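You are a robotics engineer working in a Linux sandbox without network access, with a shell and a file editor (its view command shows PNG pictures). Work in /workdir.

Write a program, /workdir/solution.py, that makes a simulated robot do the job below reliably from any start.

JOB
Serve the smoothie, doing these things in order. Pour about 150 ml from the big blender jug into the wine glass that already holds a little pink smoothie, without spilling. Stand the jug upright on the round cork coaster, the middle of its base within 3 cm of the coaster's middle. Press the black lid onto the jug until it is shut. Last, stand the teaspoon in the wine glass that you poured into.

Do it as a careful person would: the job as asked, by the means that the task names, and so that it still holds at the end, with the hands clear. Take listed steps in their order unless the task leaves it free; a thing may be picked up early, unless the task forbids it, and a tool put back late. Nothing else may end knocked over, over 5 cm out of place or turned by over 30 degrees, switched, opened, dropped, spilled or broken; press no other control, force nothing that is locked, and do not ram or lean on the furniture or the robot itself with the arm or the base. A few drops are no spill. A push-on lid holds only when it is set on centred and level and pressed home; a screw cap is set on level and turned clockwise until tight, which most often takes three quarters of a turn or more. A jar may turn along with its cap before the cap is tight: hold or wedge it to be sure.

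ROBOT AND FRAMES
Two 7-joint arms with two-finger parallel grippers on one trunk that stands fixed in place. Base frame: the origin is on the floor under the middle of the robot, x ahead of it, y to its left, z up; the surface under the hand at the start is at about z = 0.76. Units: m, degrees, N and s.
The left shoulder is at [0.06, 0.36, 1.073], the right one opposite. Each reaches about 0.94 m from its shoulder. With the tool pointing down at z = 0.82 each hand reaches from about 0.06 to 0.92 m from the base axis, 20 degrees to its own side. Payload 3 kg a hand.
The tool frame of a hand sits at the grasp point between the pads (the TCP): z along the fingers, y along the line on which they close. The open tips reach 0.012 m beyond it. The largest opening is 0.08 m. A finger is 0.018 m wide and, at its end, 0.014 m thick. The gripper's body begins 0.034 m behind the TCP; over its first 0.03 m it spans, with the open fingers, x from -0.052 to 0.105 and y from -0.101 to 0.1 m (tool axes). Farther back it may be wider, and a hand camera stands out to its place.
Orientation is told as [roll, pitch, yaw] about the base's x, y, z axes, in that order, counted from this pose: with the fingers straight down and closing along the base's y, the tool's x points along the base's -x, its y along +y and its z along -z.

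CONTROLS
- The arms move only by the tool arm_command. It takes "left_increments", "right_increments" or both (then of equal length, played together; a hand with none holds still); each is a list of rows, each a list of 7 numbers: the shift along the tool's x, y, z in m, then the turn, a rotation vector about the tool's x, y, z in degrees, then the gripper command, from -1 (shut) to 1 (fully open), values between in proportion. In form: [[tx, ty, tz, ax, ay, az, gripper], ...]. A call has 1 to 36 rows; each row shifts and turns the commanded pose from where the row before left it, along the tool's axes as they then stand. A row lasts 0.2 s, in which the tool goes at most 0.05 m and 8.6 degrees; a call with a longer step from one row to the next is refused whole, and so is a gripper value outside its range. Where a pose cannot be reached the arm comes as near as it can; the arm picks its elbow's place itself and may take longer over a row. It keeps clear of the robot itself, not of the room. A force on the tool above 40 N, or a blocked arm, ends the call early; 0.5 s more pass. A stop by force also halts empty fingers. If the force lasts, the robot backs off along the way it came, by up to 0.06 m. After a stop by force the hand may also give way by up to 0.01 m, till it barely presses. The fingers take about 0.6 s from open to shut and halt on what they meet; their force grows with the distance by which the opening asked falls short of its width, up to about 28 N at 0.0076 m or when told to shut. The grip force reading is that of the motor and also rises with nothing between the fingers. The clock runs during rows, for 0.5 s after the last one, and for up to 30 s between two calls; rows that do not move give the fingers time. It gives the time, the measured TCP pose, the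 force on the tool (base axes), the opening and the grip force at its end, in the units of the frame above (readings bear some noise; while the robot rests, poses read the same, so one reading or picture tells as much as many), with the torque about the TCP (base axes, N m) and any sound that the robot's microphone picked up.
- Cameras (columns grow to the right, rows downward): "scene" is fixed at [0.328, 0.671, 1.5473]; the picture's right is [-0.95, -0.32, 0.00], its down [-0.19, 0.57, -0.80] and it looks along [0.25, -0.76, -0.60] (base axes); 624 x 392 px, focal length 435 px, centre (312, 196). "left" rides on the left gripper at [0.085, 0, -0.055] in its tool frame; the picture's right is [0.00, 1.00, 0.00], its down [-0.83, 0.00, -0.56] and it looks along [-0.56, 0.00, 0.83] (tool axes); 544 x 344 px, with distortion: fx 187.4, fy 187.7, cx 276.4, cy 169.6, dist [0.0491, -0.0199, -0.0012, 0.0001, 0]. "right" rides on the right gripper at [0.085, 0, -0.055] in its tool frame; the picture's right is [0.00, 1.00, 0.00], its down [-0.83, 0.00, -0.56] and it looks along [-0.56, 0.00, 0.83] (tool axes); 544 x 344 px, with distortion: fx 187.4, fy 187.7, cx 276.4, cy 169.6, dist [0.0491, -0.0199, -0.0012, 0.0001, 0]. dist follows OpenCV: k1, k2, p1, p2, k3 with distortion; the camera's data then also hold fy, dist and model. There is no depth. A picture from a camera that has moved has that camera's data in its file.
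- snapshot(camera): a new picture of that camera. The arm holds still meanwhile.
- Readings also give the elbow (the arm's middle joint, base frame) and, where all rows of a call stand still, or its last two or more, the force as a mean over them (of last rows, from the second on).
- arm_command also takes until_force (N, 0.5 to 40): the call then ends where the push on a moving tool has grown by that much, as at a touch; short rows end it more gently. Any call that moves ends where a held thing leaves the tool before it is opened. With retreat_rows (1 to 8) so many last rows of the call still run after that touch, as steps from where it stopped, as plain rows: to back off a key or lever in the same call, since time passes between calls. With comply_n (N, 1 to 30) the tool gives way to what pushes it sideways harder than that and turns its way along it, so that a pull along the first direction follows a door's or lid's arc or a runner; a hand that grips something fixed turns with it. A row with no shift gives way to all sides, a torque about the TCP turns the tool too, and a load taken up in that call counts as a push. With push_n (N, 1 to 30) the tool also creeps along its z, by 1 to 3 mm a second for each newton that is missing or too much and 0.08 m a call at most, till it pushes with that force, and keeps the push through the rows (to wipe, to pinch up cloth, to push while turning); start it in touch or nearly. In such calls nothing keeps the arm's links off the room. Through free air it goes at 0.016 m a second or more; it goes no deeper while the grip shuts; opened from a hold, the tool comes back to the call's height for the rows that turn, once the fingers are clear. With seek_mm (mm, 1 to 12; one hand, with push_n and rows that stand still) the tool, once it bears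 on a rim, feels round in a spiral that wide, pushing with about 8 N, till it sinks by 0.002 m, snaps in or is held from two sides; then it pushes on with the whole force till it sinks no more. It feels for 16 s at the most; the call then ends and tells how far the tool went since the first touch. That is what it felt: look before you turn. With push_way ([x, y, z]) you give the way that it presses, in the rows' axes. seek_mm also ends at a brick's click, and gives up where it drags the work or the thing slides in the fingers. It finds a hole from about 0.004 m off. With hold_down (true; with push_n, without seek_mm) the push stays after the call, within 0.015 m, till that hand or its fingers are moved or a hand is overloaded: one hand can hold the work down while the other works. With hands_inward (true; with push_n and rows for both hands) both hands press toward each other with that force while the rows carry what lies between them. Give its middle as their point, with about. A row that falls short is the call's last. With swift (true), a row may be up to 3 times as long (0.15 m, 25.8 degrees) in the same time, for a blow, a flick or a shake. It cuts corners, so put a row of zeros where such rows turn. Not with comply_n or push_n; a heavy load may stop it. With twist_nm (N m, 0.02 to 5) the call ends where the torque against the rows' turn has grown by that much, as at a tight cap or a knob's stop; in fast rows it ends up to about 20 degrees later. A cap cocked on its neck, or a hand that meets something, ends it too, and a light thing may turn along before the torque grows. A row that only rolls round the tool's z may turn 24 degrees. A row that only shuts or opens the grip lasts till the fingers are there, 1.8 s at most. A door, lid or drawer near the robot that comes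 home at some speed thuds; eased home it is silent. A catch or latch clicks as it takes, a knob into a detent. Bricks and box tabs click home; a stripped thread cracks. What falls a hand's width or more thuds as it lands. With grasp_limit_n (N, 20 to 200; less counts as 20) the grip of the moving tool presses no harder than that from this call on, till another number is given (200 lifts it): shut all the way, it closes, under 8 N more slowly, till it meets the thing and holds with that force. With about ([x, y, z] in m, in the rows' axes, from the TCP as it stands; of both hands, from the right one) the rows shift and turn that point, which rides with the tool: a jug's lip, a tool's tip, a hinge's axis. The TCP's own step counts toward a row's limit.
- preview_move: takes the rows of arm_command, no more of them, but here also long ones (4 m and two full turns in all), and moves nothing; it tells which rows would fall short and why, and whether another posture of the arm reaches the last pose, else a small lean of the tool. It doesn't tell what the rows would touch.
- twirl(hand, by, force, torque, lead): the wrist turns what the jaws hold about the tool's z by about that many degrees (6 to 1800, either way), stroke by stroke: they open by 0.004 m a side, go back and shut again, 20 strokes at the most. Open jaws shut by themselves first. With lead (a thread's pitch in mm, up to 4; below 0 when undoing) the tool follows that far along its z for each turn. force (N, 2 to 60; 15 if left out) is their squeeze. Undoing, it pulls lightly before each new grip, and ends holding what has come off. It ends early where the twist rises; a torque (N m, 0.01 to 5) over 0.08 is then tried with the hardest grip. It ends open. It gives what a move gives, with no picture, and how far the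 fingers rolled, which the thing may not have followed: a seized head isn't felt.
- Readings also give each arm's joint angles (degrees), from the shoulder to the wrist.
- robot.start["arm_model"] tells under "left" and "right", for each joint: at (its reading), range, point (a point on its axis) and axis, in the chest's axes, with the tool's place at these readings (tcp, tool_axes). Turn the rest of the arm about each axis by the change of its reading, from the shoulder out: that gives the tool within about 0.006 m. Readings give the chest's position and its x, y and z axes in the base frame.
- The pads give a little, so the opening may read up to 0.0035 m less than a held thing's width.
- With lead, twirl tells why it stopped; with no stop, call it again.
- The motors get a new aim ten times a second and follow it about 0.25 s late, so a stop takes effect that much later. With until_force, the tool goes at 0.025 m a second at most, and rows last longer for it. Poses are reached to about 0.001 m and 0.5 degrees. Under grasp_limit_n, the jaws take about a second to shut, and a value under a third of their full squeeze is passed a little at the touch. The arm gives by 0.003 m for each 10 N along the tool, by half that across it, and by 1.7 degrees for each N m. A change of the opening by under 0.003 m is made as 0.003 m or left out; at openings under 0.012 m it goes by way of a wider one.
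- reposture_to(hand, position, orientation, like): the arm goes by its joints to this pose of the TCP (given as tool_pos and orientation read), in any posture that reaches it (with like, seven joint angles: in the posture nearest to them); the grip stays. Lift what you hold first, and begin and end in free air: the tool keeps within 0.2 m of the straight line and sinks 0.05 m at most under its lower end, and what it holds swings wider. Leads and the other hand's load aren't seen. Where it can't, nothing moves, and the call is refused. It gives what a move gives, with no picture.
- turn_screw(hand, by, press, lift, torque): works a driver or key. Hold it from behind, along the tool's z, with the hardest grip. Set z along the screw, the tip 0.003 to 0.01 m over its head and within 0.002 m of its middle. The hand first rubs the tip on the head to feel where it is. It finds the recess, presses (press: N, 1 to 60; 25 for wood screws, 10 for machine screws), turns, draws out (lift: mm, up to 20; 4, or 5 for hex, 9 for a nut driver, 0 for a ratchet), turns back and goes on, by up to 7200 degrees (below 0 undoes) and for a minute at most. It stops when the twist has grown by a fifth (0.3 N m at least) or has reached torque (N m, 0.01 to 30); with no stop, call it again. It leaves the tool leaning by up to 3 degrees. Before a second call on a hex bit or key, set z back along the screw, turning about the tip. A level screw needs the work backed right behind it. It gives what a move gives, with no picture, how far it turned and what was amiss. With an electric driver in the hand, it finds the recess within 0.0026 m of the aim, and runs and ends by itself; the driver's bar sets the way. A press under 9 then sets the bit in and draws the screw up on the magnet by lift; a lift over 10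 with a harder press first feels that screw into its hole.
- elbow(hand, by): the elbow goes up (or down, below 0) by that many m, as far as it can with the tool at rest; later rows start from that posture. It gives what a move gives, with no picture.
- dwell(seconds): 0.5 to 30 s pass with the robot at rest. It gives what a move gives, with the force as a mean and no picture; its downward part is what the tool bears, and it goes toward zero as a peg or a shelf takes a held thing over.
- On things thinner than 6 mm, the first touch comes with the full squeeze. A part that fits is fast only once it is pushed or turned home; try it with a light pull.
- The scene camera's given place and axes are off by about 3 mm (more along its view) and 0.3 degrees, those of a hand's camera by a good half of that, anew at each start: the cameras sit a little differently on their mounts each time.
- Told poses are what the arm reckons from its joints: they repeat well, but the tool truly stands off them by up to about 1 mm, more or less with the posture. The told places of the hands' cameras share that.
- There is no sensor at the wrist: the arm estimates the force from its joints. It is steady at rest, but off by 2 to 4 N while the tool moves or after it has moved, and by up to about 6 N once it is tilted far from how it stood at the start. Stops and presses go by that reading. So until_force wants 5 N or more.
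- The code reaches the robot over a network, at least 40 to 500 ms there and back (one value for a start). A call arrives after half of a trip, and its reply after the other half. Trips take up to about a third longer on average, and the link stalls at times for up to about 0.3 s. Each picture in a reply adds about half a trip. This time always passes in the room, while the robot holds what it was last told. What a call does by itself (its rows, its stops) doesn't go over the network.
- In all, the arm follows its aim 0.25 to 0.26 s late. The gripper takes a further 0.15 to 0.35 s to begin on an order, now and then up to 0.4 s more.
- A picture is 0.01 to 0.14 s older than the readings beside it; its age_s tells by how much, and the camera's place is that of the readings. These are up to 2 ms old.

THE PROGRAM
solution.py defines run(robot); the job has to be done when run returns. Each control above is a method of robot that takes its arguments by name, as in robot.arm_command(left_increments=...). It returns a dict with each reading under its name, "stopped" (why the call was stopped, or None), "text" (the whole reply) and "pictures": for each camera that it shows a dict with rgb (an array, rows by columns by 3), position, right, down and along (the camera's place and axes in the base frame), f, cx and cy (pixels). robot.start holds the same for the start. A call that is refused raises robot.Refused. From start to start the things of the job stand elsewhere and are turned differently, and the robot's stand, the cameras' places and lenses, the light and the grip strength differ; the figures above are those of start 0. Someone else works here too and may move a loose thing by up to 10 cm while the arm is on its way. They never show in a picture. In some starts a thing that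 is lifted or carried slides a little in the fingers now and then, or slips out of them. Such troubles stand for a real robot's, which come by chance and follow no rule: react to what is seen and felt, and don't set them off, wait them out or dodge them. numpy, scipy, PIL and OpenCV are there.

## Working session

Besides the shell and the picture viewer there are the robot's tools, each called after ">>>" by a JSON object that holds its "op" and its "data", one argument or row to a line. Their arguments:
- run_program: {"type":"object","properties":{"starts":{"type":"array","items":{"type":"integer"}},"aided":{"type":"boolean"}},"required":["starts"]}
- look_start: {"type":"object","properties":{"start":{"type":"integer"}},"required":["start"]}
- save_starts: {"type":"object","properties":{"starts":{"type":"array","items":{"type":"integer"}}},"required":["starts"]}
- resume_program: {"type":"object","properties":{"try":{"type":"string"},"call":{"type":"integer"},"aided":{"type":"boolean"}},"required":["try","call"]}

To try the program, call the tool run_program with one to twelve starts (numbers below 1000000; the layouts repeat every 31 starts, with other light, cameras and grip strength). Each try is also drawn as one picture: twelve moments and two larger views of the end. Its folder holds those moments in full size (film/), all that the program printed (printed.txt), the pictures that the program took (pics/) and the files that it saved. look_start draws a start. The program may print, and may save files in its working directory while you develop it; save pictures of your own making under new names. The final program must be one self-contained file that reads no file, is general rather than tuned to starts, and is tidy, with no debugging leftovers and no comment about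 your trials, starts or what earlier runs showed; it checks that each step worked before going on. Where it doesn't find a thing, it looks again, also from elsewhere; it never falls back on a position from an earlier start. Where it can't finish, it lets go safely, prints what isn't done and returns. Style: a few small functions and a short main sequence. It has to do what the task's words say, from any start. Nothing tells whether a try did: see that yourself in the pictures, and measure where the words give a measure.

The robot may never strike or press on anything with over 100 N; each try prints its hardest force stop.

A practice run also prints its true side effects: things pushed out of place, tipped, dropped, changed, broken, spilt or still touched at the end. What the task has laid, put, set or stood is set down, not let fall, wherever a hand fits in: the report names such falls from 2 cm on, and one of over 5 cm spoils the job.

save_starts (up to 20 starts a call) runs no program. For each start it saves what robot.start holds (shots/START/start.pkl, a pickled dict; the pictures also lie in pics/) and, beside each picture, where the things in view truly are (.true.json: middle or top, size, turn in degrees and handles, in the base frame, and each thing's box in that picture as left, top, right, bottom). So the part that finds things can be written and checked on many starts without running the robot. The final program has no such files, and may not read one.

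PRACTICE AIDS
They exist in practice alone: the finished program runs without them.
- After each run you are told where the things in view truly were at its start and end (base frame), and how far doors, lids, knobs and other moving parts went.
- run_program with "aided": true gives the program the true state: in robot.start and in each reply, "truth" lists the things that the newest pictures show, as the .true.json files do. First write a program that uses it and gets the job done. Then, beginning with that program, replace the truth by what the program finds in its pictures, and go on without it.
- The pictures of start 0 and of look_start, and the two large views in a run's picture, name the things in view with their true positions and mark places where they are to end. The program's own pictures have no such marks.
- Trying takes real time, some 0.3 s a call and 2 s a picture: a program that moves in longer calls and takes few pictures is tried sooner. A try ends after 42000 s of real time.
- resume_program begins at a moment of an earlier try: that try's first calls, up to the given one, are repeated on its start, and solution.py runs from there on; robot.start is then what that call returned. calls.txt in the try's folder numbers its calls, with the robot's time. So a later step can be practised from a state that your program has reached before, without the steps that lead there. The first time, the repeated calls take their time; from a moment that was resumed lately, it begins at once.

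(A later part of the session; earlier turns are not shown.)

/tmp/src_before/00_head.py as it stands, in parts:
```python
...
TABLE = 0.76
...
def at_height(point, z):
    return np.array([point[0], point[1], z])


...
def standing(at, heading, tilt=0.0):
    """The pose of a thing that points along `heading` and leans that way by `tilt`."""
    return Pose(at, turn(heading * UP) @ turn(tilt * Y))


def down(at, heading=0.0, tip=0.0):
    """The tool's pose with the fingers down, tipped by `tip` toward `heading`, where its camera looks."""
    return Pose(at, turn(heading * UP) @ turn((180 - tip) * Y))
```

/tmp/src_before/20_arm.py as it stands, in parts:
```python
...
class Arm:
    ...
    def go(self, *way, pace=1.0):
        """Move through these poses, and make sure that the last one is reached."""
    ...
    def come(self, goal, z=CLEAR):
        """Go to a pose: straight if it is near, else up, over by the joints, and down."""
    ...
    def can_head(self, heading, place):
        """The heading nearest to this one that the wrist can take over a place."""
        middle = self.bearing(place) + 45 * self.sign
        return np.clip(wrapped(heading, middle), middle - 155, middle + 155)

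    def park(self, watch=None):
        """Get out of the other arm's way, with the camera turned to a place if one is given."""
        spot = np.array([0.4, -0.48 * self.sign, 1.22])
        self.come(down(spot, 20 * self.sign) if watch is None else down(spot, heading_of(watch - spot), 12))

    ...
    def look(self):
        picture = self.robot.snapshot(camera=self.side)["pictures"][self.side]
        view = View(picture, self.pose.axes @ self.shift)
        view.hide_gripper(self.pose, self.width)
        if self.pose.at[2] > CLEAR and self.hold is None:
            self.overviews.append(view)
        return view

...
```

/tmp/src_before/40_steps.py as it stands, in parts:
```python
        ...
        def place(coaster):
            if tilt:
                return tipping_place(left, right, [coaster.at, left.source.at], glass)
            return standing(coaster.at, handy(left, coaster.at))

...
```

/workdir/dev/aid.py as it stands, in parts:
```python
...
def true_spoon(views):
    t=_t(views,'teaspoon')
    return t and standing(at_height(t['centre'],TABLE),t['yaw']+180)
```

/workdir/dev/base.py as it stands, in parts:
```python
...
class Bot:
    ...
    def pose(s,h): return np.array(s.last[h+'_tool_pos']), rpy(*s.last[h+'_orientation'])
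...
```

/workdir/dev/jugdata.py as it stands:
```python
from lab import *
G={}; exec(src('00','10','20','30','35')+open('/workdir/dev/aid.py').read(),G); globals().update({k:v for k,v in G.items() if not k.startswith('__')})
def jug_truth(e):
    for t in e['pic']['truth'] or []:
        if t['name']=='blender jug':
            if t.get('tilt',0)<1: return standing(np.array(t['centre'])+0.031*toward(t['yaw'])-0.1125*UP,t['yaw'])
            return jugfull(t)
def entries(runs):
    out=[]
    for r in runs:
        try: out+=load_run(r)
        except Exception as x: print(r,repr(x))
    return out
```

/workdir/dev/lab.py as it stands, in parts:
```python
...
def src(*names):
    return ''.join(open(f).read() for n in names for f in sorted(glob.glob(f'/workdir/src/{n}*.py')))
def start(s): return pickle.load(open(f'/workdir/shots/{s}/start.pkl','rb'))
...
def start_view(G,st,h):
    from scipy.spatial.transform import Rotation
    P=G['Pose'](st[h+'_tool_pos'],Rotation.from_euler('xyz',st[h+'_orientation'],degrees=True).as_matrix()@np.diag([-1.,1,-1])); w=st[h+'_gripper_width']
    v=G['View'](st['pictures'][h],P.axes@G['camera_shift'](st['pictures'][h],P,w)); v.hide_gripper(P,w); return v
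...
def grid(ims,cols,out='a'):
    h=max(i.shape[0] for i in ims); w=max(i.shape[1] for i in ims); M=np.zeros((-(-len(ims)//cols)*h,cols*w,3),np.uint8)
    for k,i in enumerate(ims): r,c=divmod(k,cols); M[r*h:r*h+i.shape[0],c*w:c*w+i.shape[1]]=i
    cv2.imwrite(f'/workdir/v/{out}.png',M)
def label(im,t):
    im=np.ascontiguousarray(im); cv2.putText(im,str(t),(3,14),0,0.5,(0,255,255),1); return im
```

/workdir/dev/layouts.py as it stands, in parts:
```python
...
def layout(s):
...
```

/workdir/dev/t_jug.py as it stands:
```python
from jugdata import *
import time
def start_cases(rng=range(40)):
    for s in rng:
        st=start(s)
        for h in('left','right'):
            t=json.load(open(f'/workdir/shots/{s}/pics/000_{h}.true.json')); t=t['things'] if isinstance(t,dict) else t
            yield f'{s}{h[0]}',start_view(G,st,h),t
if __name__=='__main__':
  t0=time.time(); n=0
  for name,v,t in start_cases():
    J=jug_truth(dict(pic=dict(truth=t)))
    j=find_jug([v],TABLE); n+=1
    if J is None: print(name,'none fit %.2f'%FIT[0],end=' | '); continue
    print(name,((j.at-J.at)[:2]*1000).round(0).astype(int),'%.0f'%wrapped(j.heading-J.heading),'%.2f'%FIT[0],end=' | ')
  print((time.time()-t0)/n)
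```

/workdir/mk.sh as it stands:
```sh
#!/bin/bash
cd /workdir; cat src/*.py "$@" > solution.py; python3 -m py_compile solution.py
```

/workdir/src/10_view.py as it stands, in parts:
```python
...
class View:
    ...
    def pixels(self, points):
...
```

View /workdir/start0/pics/000_scene.png

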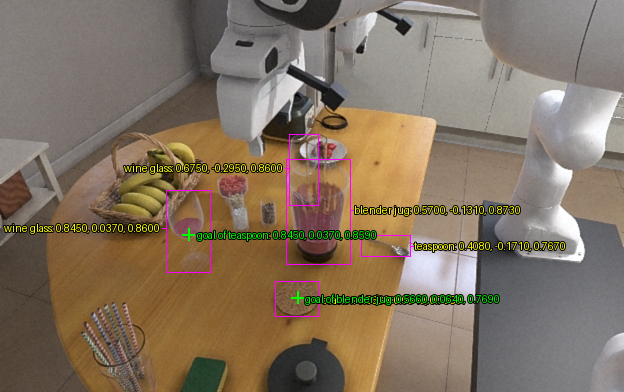

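```bash
cd /workdir && cat dev/layouts.py dev/p7.py; ls runs | tail -20; ls shots | head -50; ls runs/029*; cat dev/show.sh; cat dev/t_all.py dev/lab.py
```

```text
import json,os,numpy as np
def layout(s):
    th={}
    for c in('scene','left','right'):
        for t in json.load(open(f'/workdir/shots/{s}/pics/000_{c}.true.json'))['things']:
            n=t['name']
            if n=='wine glass' and t['yaw']==-90 and t['centre'][1]<-0.15: n='empty'
            th[n]=t
    return th
from lab import *
G={}; exec(src('00','10','20','30','35','40'),G); globals().update({k:v for k,v in G.items() if not k.startswith('__')})
class A(Arm):
    def __init__(s,side): s.side=side; s.sign=1 if side=='right' else -1
l,r=A('left'),A('right')
HAND=np.array([[x,y,0] for x in(-0.035,0,0.035) for y in np.linspace(-0.101,0.101,9)]+[[-0.052,y,0] for y in(-0.03,0,0.03)]+[[x,y,0] for x in(0.07,0.105) for y in(-0.025,0,0.025)])
def clear(tool,jug,others):
    P=tool.place(HAND); d={'jug':apart(P,jug.at).min()-0.074,'handle':min(apart(P,jug.at-k*jug.axes[:,0]).min() for k in(0.08,0.1,0.12))-0.011,'spout':apart(P,jug.at+0.08*jug.axes[:,0]).min()-0.01}
    for n,(c,rad) in others.items(): d[n]=apart(P,np.array(c)).min()-rad
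    n=min(d,key=d.get); return d[n],n
for s in range(31):
    L=layout(s); c=np.array(L['coaster']['centre']); g=np.array(L['wine glass']['centre']); sp=L['teaspoon']; jug=standing(c,handy(l,c))
    S=standing(np.array(sp['centre']),sp['yaw']+180); h=r.can_head(S.heading,S.at)
    lid=np.array(L['blender lid']['handles'][0]) if 'blender lid' in L else None
    o={'glass':(g,0.04)}
    if 'glass of straws' in L: o['straws']=(L['glass of straws']['centre'],0.06)
    out='%2d coaster %s glass %s spoon %s %4.0f clip %3.0f clear %.3f %-6s'%(s,c[:2],g[:2],S.at[:2],S.heading,wrapped(h-S.heading),*clear(down(S.at,h),jug,o))
    if lid is not None: out+=' | lid %s h0 %.3f %-6s toward %.3f %-6s best %.3f'%(lid[:2],*clear(down(lid,0),jug,o),*clear(down(lid,heading_of(c-lid)),jug,o),max(clear(down(lid,h),jug,o)[0] for h in range(-170,60,10)))
    print(out)
022_start11
022_start12
022_start2
022_start3
022_start4
022_start5
022_start6
022_start7
022_start8
022_start9
023_start3
023_start8
024_start8
025_start8
026_start21
026_start8
027_start21
027_start8
028_start8
029_start8
0
1
10
11
12
13
14
15
16
17
18
19
2
20
21
22
23
24
25
26
27
28
29
3
30
31
32
33
34
35
36
37
38
39
4
5
6
7
8
9
calls.txt
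film
film.png
log.pkl
pics
printed.txt
solution.py
#!/bin/bash
# show.sh run [from] [to]: compact log
awk -v a=${2:-0} -v b=${3:-9999} '{ if ($0 ~ /^ +[0-9]+ +[0-9.]+ /) n=$1; if (n+0>=a && n+0<=b) print }' /workdir/runs/$1/printed.txt | sed -E 's/>go>command//; s/>command//; s/([a-z_]+>)+([a-z_]+>[a-z_]+) /\2 /; s/, / /g; s/STOP stopped in row/STOP/' | cut -c1-${W:-175}
from t_jug import *
from multiprocessing import Pool
cv2.setNumThreads(1)
def truth_pose(t,kind):
    v=[type('V',(),dict(picture=dict(truth=t)))]
    return dict(glass=true_glass,coaster=true_coaster,lid=true_lid,spoon=true_spoon)[kind](v)
def cases(runs,starts=range(40),skip=('pour_up','see_held','tip_to','grasp_jug')):
    C=[(n,v,t,0.117) for n,v,t in start_cases(starts)]
    for r in runs:
        L=load_run(r); poured=r.startswith('029'); known={}
        for e in L:
            if 'pour_up' in e['where']: poured=True
            if e['cam']=='scene' or e['pic']['truth'] is None or any(k in e['where'] for k in skip): continue
            C.append(('%s:%d%s'%(r,e['n'],e['cam'][0]),view_of(G,e),e['pic']['truth'],0.156 if poured else 0.117))
    return C
def one(a):
    i,kind=a; n,v,t,level=C[i]; FIT[0]=-1
    f=dict(glass=lambda V:find_glass(V,level),coaster=find_coaster,lid=find_lid,spoon=find_spoon)[kind]([v]); T=truth_pose(t,kind)
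    return n,FIT[0],None if f is None else f.at,None if f is None or T is None else np.r_[(f.at-T.at)[:2]*1000,wrapped(f.heading-T.heading)],T is not None
def report(kind,R):
    good=[r for r in R if r[3] is not None and np.hypot(*r[3][:2])<15]; bad=[r for r in R if r[2] is not None and not any(r is g for g in good)]
    E=np.array([r[3] for r in good]); print(kind,'good',len(good),'of',sum(r[4] for r in R),'mean',E.mean(0).round(1),'sd',E.std(0).round(1),'max',np.abs(E).max(0).round(1))
    print('  good fits pct',np.percentile([r[1] for r in good],[0,5,10,25,50,100]).round(2),'lowest',[(r[0],round(float(r[1]),2)) for r in sorted(good,key=lambda r:r[1])[:8]])
    print('  bad',[(r[0],round(float(r[1]),2),r[2][:2].round(2).tolist(),r[4]) for r in sorted(bad,key=lambda r:-r[1])[:10]])
if __name__=='__main__':
    C=cases(sys.argv[2:] or ['027_start8','027_start21','029_start8','026_start21','023_start3'])
    with Pool(2) as p:
        for kind in sys.argv[1].split(','): report(kind,p.map(one,[(i,kind) for i in range(len(C))]))
import sys,pickle,json,glob,os; sys.path.insert(0,'/workdir/dev')
import numpy as np, cv2
np.set_printoptions(precision=4, suppress=True, linewidth=200)
from cam import tile
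from layouts import layout
def src(*names):
    return ''.join(open(f).read() for n in names for f in sorted(glob.glob(f'/workdir/src/{n}*.py')))
def start(s): return pickle.load(open(f'/workdir/shots/{s}/start.pkl','rb'))
def canvas(v,k=2): return cv2.resize(v.picture['rgb'][...,::-1],None,fx=k,fy=k,interpolation=cv2.INTER_CUBIC)
def dots(im,v,P,col=(0,255,0),k=2,r=1):
    for u in v.pixels(np.asarray(P,float).reshape(-1,3)):
        if np.all(np.abs(u)<3000): cv2.circle(im,tuple(int(round(a)) for a in (u+0.5)*k-0.5),r,col,-1)
    return im
def start_view(G,st,h):
    from scipy.spatial.transform import Rotation
    P=G['Pose'](st[h+'_tool_pos'],Rotation.from_euler('xyz',st[h+'_orientation'],degrees=True).as_matrix()@np.diag([-1.,1,-1])); w=st[h+'_gripper_width']
    v=G['View'](st['pictures'][h],P.axes@G['camera_shift'](st['pictures'][h],P,w)); v.hide_gripper(P,w); return v
def load_run(name):
    d=f'/workdir/runs/{name}'; L=pickle.load(open(d+'/log.pkl','rb'))
    F=sorted(f for f in glob.glob(d+'/pics/*.png') if not os.path.basename(f).startswith('000'))
    F=F[len(F)-len(L):]
    for e,f in zip(L,F):
        assert e['cam'] in f,(f,e['cam']); e['file']=f; e['run']=name
    return L
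def pose_of(G,r,h):
    from scipy.spatial.transform import Rotation
    return G['Pose'](r[h+'_tool_pos'],Rotation.from_euler('xyz',r[h+'_orientation'],degrees=True).as_matrix()@np.diag([-1.,1,-1]))
def view_of(G,e,hide=True):
    p=dict(e['pic']); p['rgb']=cv2.imread(e['file'])[...,::-1]; h=e['cam']
    if h=='scene': return G['View'](p)
    P=pose_of(G,e['r'],h); v=G['View'](p,P.axes@e['shift']); v.tool=P
    if hide: v.hide_gripper(P,e['r'][h+'_gripper_width'])
    return v
def grid(ims,cols,out='a'):
    h=max(i.shape[0] for i in ims); w=max(i.shape[1] for i in ims); M=np.zeros((-(-len(ims)//cols)*h,cols*w,3),np.uint8)
    for k,i in enumerate(ims): r,c=divmod(k,cols); M[r*h:r*h+i.shape[0],c*w:c*w+i.shape[1]]=i
    cv2.imwrite(f'/workdir/v/{out}.png',M)
def label(im,t):
    im=np.ascontiguousarray(im); cv2.putText(im,str(t),(3,14),0,0.5,(0,255,255),1); return im
```

```bash
cd /workdir/dev && OMP_NUM_THREADS=1 python3 p7.py | cut -c1-150; python3 - <<'E'
from layouts import layout
import numpy as np
for s in range(31):
    L=layout(s); j=L['blender jug']; print(s,np.round(j['centre'][:2],3),j['yaw'],[ (n,np.round(t['centre'][:2],2).tolist()) for n,t in L.items() if n not in('blender jug','wine glass','coaster','teaspoon')])
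E
```

```text
 0 coaster [0.566 0.064] glass [0.845 0.037] spoon [ 0.408 -0.171]  -16 clip   0 clear 0.102 jug   
 1 coaster [0.63  0.163] glass [0.739 0.306] spoon [ 0.598 -0.307]  -16 clip   0 clear 0.291 jug   
 2 coaster [ 0.464 -0.001] glass [ 0.937 -0.017] spoon [ 0.498 -0.152]  -71 clip   0 clear -0.025 jug   
 3 coaster [ 0.458 -0.027] glass [0.851 0.148] spoon [ 0.453 -0.242]  -99 clip   6 clear 0.036 jug   
 4 coaster [0.4   0.003] glass [0.666 0.247] spoon [ 0.549 -0.256]  -29 clip   0 clear 0.125 jug   
 5 coaster [0.461 0.139] glass [0.81  0.057] spoon [ 0.557 -0.319] -145 clip -10 clear 0.288 jug   
 6 coaster [0.429 0.062] glass [0.733 0.152] spoon [ 0.562 -0.4  ]   73 clip   0 clear 0.328 jug   
 7 coaster [0.497 0.074] glass [0.822 0.255] spoon [ 0.453 -0.151]  -13 clip   0 clear 0.054 jug   
 8 coaster [0.476 0.061] glass [0.681 0.086] spoon [ 0.44 -0.14] -126 clip  -4 clear 0.031 jug   
 9 coaster [0.394 0.132] glass [0.806 0.215] spoon [ 0.521 -0.337] -154 clip  -3 clear 0.308 jug   
10 coaster [0.493 0.086] glass [ 0.779 -0.006] spoon [ 0.598 -0.429] -263 clip   0 clear 0.345 glass 
11 coaster [0.456 0.09 ] glass [0.858 0.114] spoon [ 0.488 -0.084]  -69 clip   0 clear -0.005 jug   
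12 coaster [0.404 0.062] glass [0.65  0.073] spoon [ 0.391 -0.38 ]   68 clip   0 clear 0.309 jug   
13 coaster [0.503 0.122] glass [0.678 0.196] spoon [ 0.568 -0.317]   87 clip   0 clear 0.313 jug   
14 coaster [0.66  0.113] glass [0.815 0.081] spoon [ 0.55  -0.455]   54 clip   0 clear 0.436 jug    | lid [0.528 0.3  ] h0 0.003 handle toward 0.052 h
15 coaster [0.61  0.057] glass [ 0.741 -0.013] spoon [ 0.55  -0.383] -236 clip   0 clear 0.271 glass 
16 coaster [ 0.646 -0.01 ] glass [0.685 0.169] spoon [ 0.427 -0.403]  -98 clip   0 clear 0.269 jug   
17 coaster [0.469 0.038] glass [0.871 0.179] spoon [ 0.545 -0.354]  -17 clip   0 clear 0.220 jug   
18 coaster [0.486 0.053] glass [0.796 0.013] spoon [ 0.462 -0.282]   72 clip   0 clear 0.205 jug   
19 coaster [0.489 0.085] glass [0.85  0.094] spoon [ 0.476 -0.343] -215 clip   0 clear 0.252 jug   
20 coaster [0.444 0.158] glass [0.719 0.3  ] spoon [ 0.47  -0.311] -209 clip   0 clear 0.292 jug   
21 coaster [0.646 0.132] glass [0.919 0.254] spoon [ 0.559 -0.289] -111 clip   9 clear 0.251 jug   
22 coaster [0.555 0.119] glass [0.785 0.17 ] spoon [ 0.445 -0.073] -231 clip   0 clear 0.041 jug   
23 coaster [0.409 0.048] glass [0.702 0.242] spoon [ 0.438 -0.254] -134 clip -10 clear 0.126 jug   
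24 coaster [0.518 0.088] glass [0.699 0.166] spoon [ 0.462 -0.085] -265 clip   0 clear 0.048 jug   
25 coaster [0.701 0.109] glass [0.847 0.157] spoon [ 0.515 -0.244]  -24 clip   0 clear 0.223 jug   
26 coaster [0.621 0.113] glass [0.702 0.256] spoon [ 0.479 -0.135] -131 clip  -1 clear 0.104 jug   
27 coaster [0.583 0.118] glass [ 0.673 -0.028] spoon [ 0.565 -0.347] -195 clip   0 clear 0.195 glass 
28 coaster [ 0.461 -0.028] glass [0.781 0.138] spoon [ 0.508 -0.346]    5 clip   0 clear 0.146 jug   
29 coaster [0.418 0.007] glass [0.822 0.167] spoon [ 0.513 -0.263]   85 clip   0 clear 0.152 jug   
30 coaster [ 0.453 -0.013] glass [0.709 0.15 ] spoon [ 0.486 -0.227]  -62 clip   0 clear 0.036 jug   
0 [ 0.57  -0.131] 90.0 [('empty', [0.68, -0.3])]
1 [ 0.699 -0.029] 90.0 []
2 [ 0.646 -0.046] 90.0 [('empty', [0.72, -0.24])]
3 [0.616 0.   ] 90.0 [('empty', [0.72, -0.24])]
4 [ 0.57  -0.081] 90.0 [('empty', [0.68, -0.24]), ('tall glass', [0.67, -0.34]), ('shot glass of chia seeds', [0.73, -0.11]), ('paper straw', [0.78, 0.39])]
5 [0.629 0.09 ] 90.0 []
6 [ 0.553 -0.198] 90.0 [('empty', [0.68, -0.3])]
7 [ 0.62  -0.131] 90.0 [('empty', [0.72, -0.3])]
8 [ 0.591 -0.114] 90.0 [('empty', [0.72, -0.3])]
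9 [ 0.53  -0.041] 90.0 [('empty', [0.68, -0.2])]
10 [ 0.55  -0.238] 90.0 [('empty', [0.72, -0.3])]
11 [0.636 0.045] 90.0 []
12 [ 0.482 -0.126] 90.0 [('empty', [0.68, -0.3]), ('tall glass', [0.67, -0.4])]
13 [ 0.654 -0.075] 90.0 [('empty', [0.72, -0.24])]
14 [ 0.655 -0.09 ] 90.0 [('empty', [0.72, -0.24]), ('blender lid', [0.53, 0.29])]
15 [ 0.4   -0.192] 90.0 [('empty', [0.68, -0.3]), ('tall glass', [0.67, -0.4])]
16 [ 0.54  -0.284] 90.0 []
17 [ 0.62  -0.081] 90.0 []
18 [ 0.599 -0.131] 90.0 []
19 [ 0.639 -0.088] 90.0 [('empty', [0.72, -0.24]), ('tall glass', [0.72, -0.34])]
20 [ 0.57  -0.031] 90.0 [('empty', [0.68, -0.2]), ('tall glass', [0.67, -0.3])]
21 [ 0.62  -0.081] 90.0 [('empty', [0.72, -0.24]), ('tall glass', [0.72, -0.34])]
22 [ 0.652 -0.085] 90.0 []
23 [0.573 0.073] 90.0 [('empty', [0.68, -0.2])]
24 [ 0.602 -0.203] 90.0 [('empty', [0.72, -0.24])]
25 [0.54  0.041] 90.0 []
26 [ 0.63  -0.091] 90.0 [('empty', [0.72, -0.24]), ('tall glass', [0.72, -0.34])]
27 [ 0.468 -0.142] 90.0 [('empty', [0.72, -0.24])]
28 [ 0.637 -0.017] 90.0 [('empty', [0.72, -0.24])]
29 [ 0.597 -0.011] 90.0 [('empty', [0.68, -0.24]), ('tall glass', [0.67, -0.34])]
30 [ 0.62  -0.081] 90.0 []
```

```bash
cd /workdir && dev/show.sh 029_start8 | tail -70; tail -5 runs/029_start8/calls.txt | cut -c1-200
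```

```text
touch [0 0.006 0] [0.     0.0063 0.2582] [ 1.6 -1.3 -1.6]
   44 307.8 go l 1 p [0.4691 0.0685 1.0401] q [15 -6 20 130 2 56 34] F [1.3 0.7 -1.2] w 0.0382 22.0  
   45 308.7 go l 1 p [0.4687 0.056 1.04] q [16 -5 20 129 2 56 35] F [1.1 -0.4 -0.6] w 0.0382 21.2  
   46 310.4 feel l 8 p [0.4687 0.0562 1.0247] q [16 -4 20 130 2 54 35] F [2.0 0.7 0.2] w 0.0382 21.4 STOP 5 (left hand): the force on the tool changed by as much 
touch [0 -0.006 0] [-0.0003 -0.0059  0.2582] [2.  0.7 0.2]
   47 311.3 go l 1 p [0.4688 0.0563 1.0392] q [16 -5 20 129 2 56 35] F [1.6 -0.6 -1.8] w 0.0382 22.2  
   48 312.3 go l 1 p [0.4786 0.0615 1.0409] q [15 -4 20 128 2 56 34] F [1.3 -0.9 -1.7] w 0.0382 22.2  
   49 314.1 feel l 9 p [0.4798 0.0622 1.0248] q [15 -3 20 129 1 54 34] F [1.4 0.7 0.1] w 0.0382 21.5 STOP 5 (left hand): the force on the tool changed by as much 
touch [0.01 0 0] [0.0108 0.0001 0.2583] [1.4 0.7 0.1]
   50 315.0 go l 1 p [0.4793 0.0623 1.0393] q [15 -4 20 128 2 56 34] F [1.3 -0.4 -0.6] w 0.0382 22.1  
   51 315.9 go l 1 p [0.469 0.0524 1.0412] q [16 -4 21 128 2 56 36] F [1.5 0.7 -0.4] w 0.0382 21.8  
   52 317.8 feel l 9 p [0.4687 0.0515 1.0246] q [16 -3 21 130 2 53 36] F [1.9 -0.1 -0.1] w 0.0382 22.0 STOP 6 (left hand): the force on the tool changed by as much 
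touch [0 -0.01 0] [-0.0003 -0.0106  0.2581] [ 1.9 -0.1 -0.1]
   53 318.6 go l 1 p [0.469 0.0516 1.0397] q [16 -4 21 128 2 56 36] F [1.6 -1.2 -1.8] w 0.0382 22.5  
   54 319.5 go l 1 p [0.4688 0.0691 1.0406] q [15 -6 20 130 3 56 33] F [1.4 -0.9 -1.4] w 0.0382 22.7  
   55 321.3 feel l 9 p [0.4689 0.0697 1.0247] q [15 -5 20 131 2 53 34] F [1.1 -0.7 0.8] w 0.0382 21.6 STOP 6 (left hand): the force on the tool changed by as much 
   56 325.0 command l 15 p [0.4701 0.0686 1.0232] q [16 -4 20 130 0 54 36] F [0.1 0.8 28.4] w 0.0382 22.1  
pressed [0 0.007 0] [0.0011 0.0065 0.2567] [ 0.1  0.8 28.4] None
jug now [0.47   0.0611 0.7665]
   58 326.1 go l 1 p [0.4688 0.0698 1.0247] q [15 -5 20 131 2 53 34] F [2.1 0.1 1.1] w 0.0382 22.2  
   59 327.1 go l 1 p [0.4703 0.0688 1.0375] q [16 -5 20 129 0 57 35] F [2.2 -0.6 0.0] w 0.0382 21.6  
   60 327.9 go l 1 p [0.4696 0.0665 1.0404] q [16 -6 20 130 2 56 34] F [1.8 -0.9 -1.5] w 0.0382 21.7  
   61 329.7 feel l 8 p [0.4686 0.0676 1.0247] q [16 -5 20 131 2 53 34] F [1.4 1.1 0.1] w 0.0382 22.0 STOP 5 (left hand): the force on the tool changed by as much 
   62 333.4 command l 15 p [0.47 0.0665 1.0232] q [16 -4 20 130 0 54 36] F [-0.6 0.9 29.4] w 0.0382 21.5  
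pressed [0 0.005 0] [0.001  0.0044 0.2567] [-0.6  0.9 29.4] None
jug now [0.471  0.0611 0.7665]
   64 334.5 go l 1 p [0.4689 0.068 1.0246] q [16 -5 20 132 2 53 34] F [2.0 -0.5 2.0] w 0.0382 22.0  
   65 335.4 go l 1 p [0.4701 0.0671 1.0372] q [16 -5 20 129 0 56 36] F [1.6 -0.1 -1.5] w 0.0382 22.3  
   66 336.2 go l 1 p [0.4692 0.0639 1.041] q [16 -6 20 129 3 56 34] F [1.1 -0.7 -0.9] w 0.0382 21.9  
   67 338.9 feel l 9 p [0.4695 0.0634 1.0123] q [16 -4 20 132 2 51 35] F [1.8 -0.9 1.3] w 0.0382 21.9 STOP 9 (left hand): the force on the tool changed by as much 
   68 342.5 command l 15 p [0.4703 0.0618 1.0109] q [16 -3 20 132 1 51 35] F [0.5 -2.1 29.2] w 0.0382 21.3  HEARD snap
pressed [0 0.003 0] [ 0.0013 -0.0003  0.2444] [ 0.5 -2.1 29.2] snap
jug now [0.472  0.0621 0.7665]
   70 344.9 let_go>jaws l 1 p [0.4701 0.0619 1.0111] q [16 -3 20 132 1 51 35] F [3.0 -0.7 -0.8] w 0.08 0.0  
   71 346.2 rise l 3 p [0.4688 0.0647 1.0858] q [16 -9 19 126 3 62 33] F [1.6 -1.6 -2.1] w 0.08 0.0  
   72 347.1 rise l 1 p [0.4708 0.0614 1.0992] q [16 -9 20 124 3 64 34] F [1.1 -0.5 -0.5] w 0.08 0.0  
   75 348.9 come>rise l 3 p [0.4712 0.0611 1.1802] q [16 -11 19 114 3 76 33] F [1.0 -0.8 -1.3] w 0.08 0.1  
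   76 351.7 park>come l 0 p [0.3998 0.4797 1.2202] q [-18 -36 -1 131 0 85 -39] F [1.6 -0.3 -0.5] w 0.08 0.1  
   78 353.9 come>rise r 3 p [0.4264 -0.1747 1.1796] q [5 -37 8 143 41 65 -83] F [-1.1 0.6 1.7] w 0.0798 0.1  
   79 355.8 park>come r 0 p [0.3999 -0.4793 1.2194] q [-19 -36 -1 131 0 85 -39] F [-0.1 0.1 2.5] w 0.0798 0.2  
   81 360.7 close_in>come r 0 p [0.44 -0.1394 1.1801] q [35 -22 -4 126 -2 76 -198] F [0.9 0.3 1.2] w 0.0798 0.2  
   82 363.3 close_in>come r 9 p [0.4389 -0.14 0.8595] q [35 6 -5 149 2 25 -201] F [0.8 -0.5 1.7] w 0.0798 0.1  
   84 364.8 stand_spoon>jaws r 1 p [0.4389 -0.1401 0.8595] q [35 6 -5 149 2 25 -201] F [0.2 -0.3 1.5] w 0.0355 0.1  
   85 366.7 stand_spoon r 6 p [0.4428 -0.1362 0.774] q [27 21 3 146 -5 13 -196] F [1.0 0.7 1.5] w 0.0355 0.0  
   86 368.2 stand_spoon>jaws r 1 p [0.4424 -0.1364 0.7733] q [27 21 3 146 -5 13 -196] F [1.4 0.8 1.3] w 0.0 17.1  
   87 371.1 come>rise r 11 p [0.4425 -0.1368 1.1809] q [24 -21 5 125 2 76 -201] F [1.3 1.0 1.1] w 0.0 16.9  
   88 375.0 stand_spoon>come r 0 p [0.5198 0.0004 1.1794] q [69 -13 -34 127 49 37 -80] F [-1.6 2.1 1.9] w 0.0 17.5  
   89 376.6 stand_spoon>come r 1 p [0.5199 -0.0003 1.1508] q [70 -11 -35 129 54 35 -86] F [-2.9 2.6 2.6] w 0.0 17.3  
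   91 378.3 stand_spoon>jaws l 1 p [0.4 0.4799 1.22] q [-18 -36 -1 131 0 85 -39] F [0.3 -0.2 1.0] w 0.0401 0.0  
   92 382.3 stand_spoon>come l 0 p [0.5351 0.0862 1.2373] q [51 -10 -30 110 36 73 91] F [0.7 1.1 -0.8] w 0.0401 0.1  
   94 384.0 stand_spoon l 4 p [0.5282 0.0482 1.191] q [52 -7 -28 115 39 66 89] F [0.8 -0.9 0.8] w 0.0401 0.2  
   95 385.5 stand_spoon>jaws l 1 p [0.5286 0.0482 1.191] q [52 -7 -28 115 39 66 89] F [0.7 -0.2 1.1] w 0.0 17.7  
   96 387.2 stand_spoon>jaws r 1 p [0.5199 -0.0003 1.1507] q [70 -11 -35 129 54 35 -86] F [-0.8 1.4 2.9] w 0.0477 0.0  
   97 388.3 stand_spoon r 2 p [0.5093 -0.0609 1.2025] q [62 -22 -33 132 41 41 -77] F [-2.8 1.6 2.4] w 0.0477 0.0  
   98 389.6 stand_spoon>jaws r 1 p [0.5095 -0.0614 1.2025] q [62 -22 -33 132 41 41 -78] F [-3.1 1.8 2.0] w 0.0796 0.2  
  101 391.8 stand_spoon l 5 p [0.528 0.1981 1.2513] q [45 -16 -36 112 31 81 86] F [0.8 -0.1 -0.5] w 0.0 17.5  
  102 393.3 stand_spoon>come r 0 p [0.4279 -0.0622 1.1805] q [44 -30 -12 142 42 45 -78] F [-0.5 1.9 3.2] w 0.0796 0.0  
  103 394.6 stand_spoon>come r 3 p [0.4277 -0.0631 1.0899] q [48 -24 -15 149 53 36 -91] F [-1.8 1.8 2.6] w 0.0796 0.1  
  105 401.9 stand_spoon>come l 0 p [0.4 0.1723 1.2499] q [39 -37 -7 130 -5 77 -175] F [1.3 -0.6 -0.2] w 0.0 18.2  
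  106 403.0 stand_spoon>come l 2 p [0.3998 0.1726 1.1858] q [39 -38 -8 140 -6 68 -175] F [1.2 0.0 -0.9] w 0.0 17.4  
  107 404.7 stand_spoon l 5 p [0.4263 0.1575 1.1057] q [40 -30 -10 146 -7 54 -175] F [0.9 -0.6 0.7] w 0.0 16.6  
  110 407.7 stand_spoon l 9 p [0.4264 0.1567 1.0069] q [40 -22 -12 155 -7 37 -175] F [1.2 0.2 0.9] w 0.0 17.2  
  111 410.0 stand_spoon>feel l 8 p [0.4272 0.1575 0.9706] q [40 -18 -13 157 -7 30 -175] F [1.8 -1.2 0.6] w 0.0 17.9  
spoon tip height [ 0.0008 -0.0003  0.0845]
  112 411.5 let_go>jaws l 1 p [0.4273 0.1575 0.9706] q [40 -18 -12 157 -7 30 -175] F [1.9 -1.2 0.6] w 0.0485 0.0  
  113 413.1 stand_spoon l 5 p [0.4142 0.1646 1.0504] q [39 -29 -10 154 -7 46 -175] F [2.6 0.1 -0.5] w 0.0485 0.1  
  116 415.2 come>rise l 4 p [0.4142 0.1645 1.1789] q [40 -35 -9 138 -6 66 -175] F [1.1 -0.8 -1.8] w 0.0485 0.1  
  117 419.2 park>come l 0 p [0.3999 0.48 1.2203] q [-18 -36 -2 131 -1 85 -38] F [2.3 -0.5 0.9] w 0.0485 0.1  
  118 421.3 come>rise r 3 p [0.4273 -0.0618 1.1795] q [44 -30 -12 142 42 45 -78] F [0.1 0.8 1.9] w 0.0796 0.0  
  119 423.9 park>come r 0 p [0.4001 -0.48 1.2197] q [-18 -36 -1 131 0 85 -39] F [0.4 0.0 1.4] w 0.0796 0.0  
336 413.6 s snapshot
337 415.2 s arm_command
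338 419.2 s reposture_to
339 421.3 s arm_command
340 423.9 s reposture_to
```

```bash
cd /workdir/dev && cat t_jug.py | head -30; cat > p8.py <<'E'
from lab import *
G={}; exec(src('00','10','20','30','35','40'),G); globals().update({k:v for k,v in G.items() if not k.startswith('__')})
class A(Arm):
    def __init__(s,side): s.side=side; s.sign=1 if side=='right' else -1
l,r=A('left'),A('right')
O=np.array([[-0.035,-0.101],[0.035,-0.101],[0.035,-0.025],[0.105,-0.025],[0.105,0.025],[0.035,0.025],[0.035,0.101],[-0.035,0.101],[-0.035,0.03],[-0.052,0.03],[-0.052,-0.03],[-0.035,-0.03]])
ims=[]
for s in map(int,sys.argv[1:]):
    L=layout(s); sp=L['teaspoon']; S=standing(at_height(sp['centre'],TABLE),sp['yaw']+180); h=r.can_head(S.heading,S.at)
    v=start_view(G,start(s),'right')
    xs,ys=np.mgrid[0.9:0.3:-0.0015,0.05:-0.65:-0.0015]
    P=np.stack([xs,ys,0*xs+TABLE],-1); px=v.pixels(P)
    im=cv2.remap(v.picture['rgb'][...,::-1].copy(),px,None,cv2.INTER_CUBIC)
    T=down(S.at,h); Q=T.place(np.c_[O,0*O[:,0]])
    uv=np.c_[(0.05-Q[:,1])/0.0015,(0.9-Q[:,0])/0.0015].astype(np.int32)
    cv2.polylines(im,[uv],True,(0,255,0),1); ims.append(label(im,s))
grid(ims,4)
E
OMP_NUM_THREADS=1 python3 p8.py 1 4 5 6 9 10 13 14 15 17 21 27
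```

```text
from jugdata import *
import time
def start_cases(rng=range(40)):
    for s in rng:
        st=start(s)
        for h in('left','right'):
            t=json.load(open(f'/workdir/shots/{s}/pics/000_{h}.true.json')); t=t['things'] if isinstance(t,dict) else t
            yield f'{s}{h[0]}',start_view(G,st,h),t
if __name__=='__main__':
  t0=time.time(); n=0
  for name,v,t in start_cases():
    J=jug_truth(dict(pic=dict(truth=t)))
    j=find_jug([v],TABLE); n+=1
    if J is None: print(name,'none fit %.2f'%FIT[0],end=' | '); continue
    print(name,((j.at-J.at)[:2]*1000).round(0).astype(int),'%.0f'%wrapped(j.heading-J.heading),'%.2f'%FIT[0],end=' | ')
  print((time.time()-t0)/n)
```

View /workdir/v/a.png

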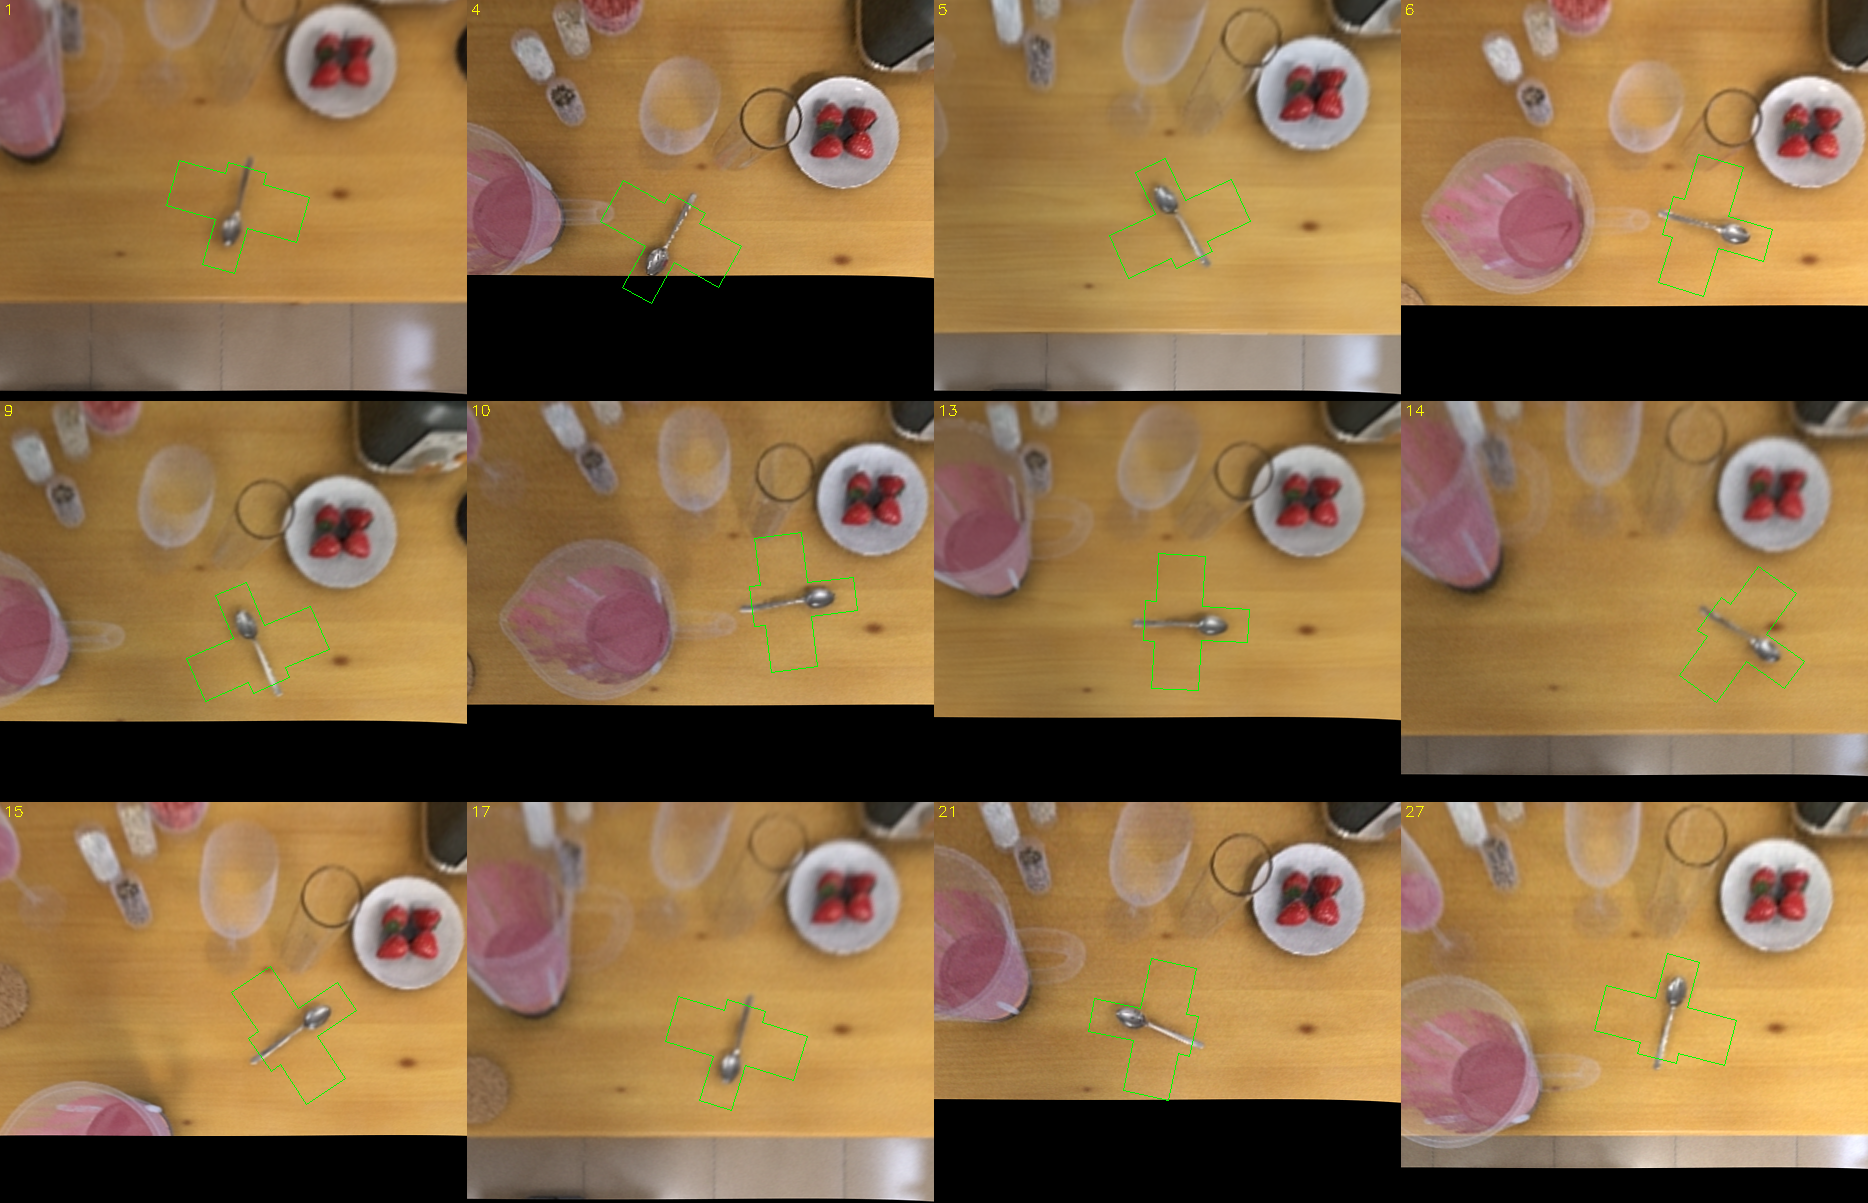

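```bash
cd /workdir/dev && python3 - <<'E'
from layouts import layout
L=layout(4)
for n,t in L.items(): print(n,t)
E
cat > x7.py <<'E'

def _run(robot):
    left,right=Arm(robot,'left'),Arm(robot,'right')
    spoon=true_spoon([right.look()]) or true_spoon([left.look()])
    right.park(); v=right.look(); spoon=true_spoon([v]) or spoon
    right.come(down(at_height(spoon.at,1.2),right.can_head(spoon.heading,spoon.at))); right.look()
    right.go(down(at_height(spoon.at,1.06),right.pose.heading)); right.look()
E
cd /workdir; cat > dev/quiet.py <<'E'

import builtins
_f=open('full.txt','w')
def print(*a,**k):
    k.pop('file',None); builtins.print(*a,file=_f,flush=True,**k)
    if a and isinstance(a[0],str) and not a[0].startswith(('  ','shift')): builtins.print(*a,**k)
E
./mk.sh dev/log.py dev/quiet.py dev/aid.py dev/x7.py
```

```text
blender jug {'name': 'blender jug', 'centre': [0.57, -0.081, 0.873], 'size': [0.205, 0.143, 0.225], 'yaw': 90.0, 'tilt': 0, 'foot_top_z': [0.76, 0.985], 'handles': [[0.57, -0.169, 0.915]], 'box': [291, -22, 471, 118]}
wine glass {'name': 'wine glass', 'centre': [0.666, 0.247, 0.86], 'size': [0.077, 0.077, 0.2], 'yaw': 45.0, 'tilt': 0, 'foot_top_z': [0.76, 0.959], 'box': [442, 79, 571, 145]}
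coaster {'name': 'coaster', 'centre': [0.4, 0.003, 0.763], 'size': [0.1, 0.1, 0.006], 'yaw': 173.0, 'tilt': 0, 'foot_top_z': [0.76, 0.766], 'box': [370, -41, 412, -27]}
teaspoon {'name': 'teaspoon', 'centre': [0.549, -0.256, 0.767], 'size': [0.14, 0.029, 0.014], 'yaw': 151.0, 'tilt': 0, 'foot_top_z': [0.76, 0.774], 'handles': [[0.566, -0.265, 0.767]], 'box': [238, -1, 269, 72]}
empty {'name': 'wine glass', 'centre': [0.675, -0.245, 0.86], 'size': [0.077, 0.077, 0.2], 'yaw': -90.0, 'tilt': 0, 'foot_top_z': [0.76, 0.959], 'box': [231, 85, 275, 150]}
tall glass {'name': 'tall glass', 'centre': [0.67, -0.345, 0.835], 'size': [0.064, 0.062, 0.15], 'yaw': -90.0, 'tilt': 0, 'foot_top_z': [0.76, 0.91], 'box': [183, 85, 233, 135]}
shot glass of chia seeds {'name': 'shot glass of chia seeds', 'centre': [0.729, -0.108, 0.798], 'size': [0.039, 0.039, 0.077], 'yaw': -90.0, 'tilt': 0, 'foot_top_z': [0.76, 0.837], 'box': [304, 115, 325, 139]}
paper straw {'name': 'paper straw', 'centre': [0.785, 0.39, 0.868], 'size': [0.197, 0.006, 0.006], 'yaw': -50.0, 'tilt': 85, 'foot_top_z': [0.77, 0.967], 'box': [540, 167, 568, 188]}
```

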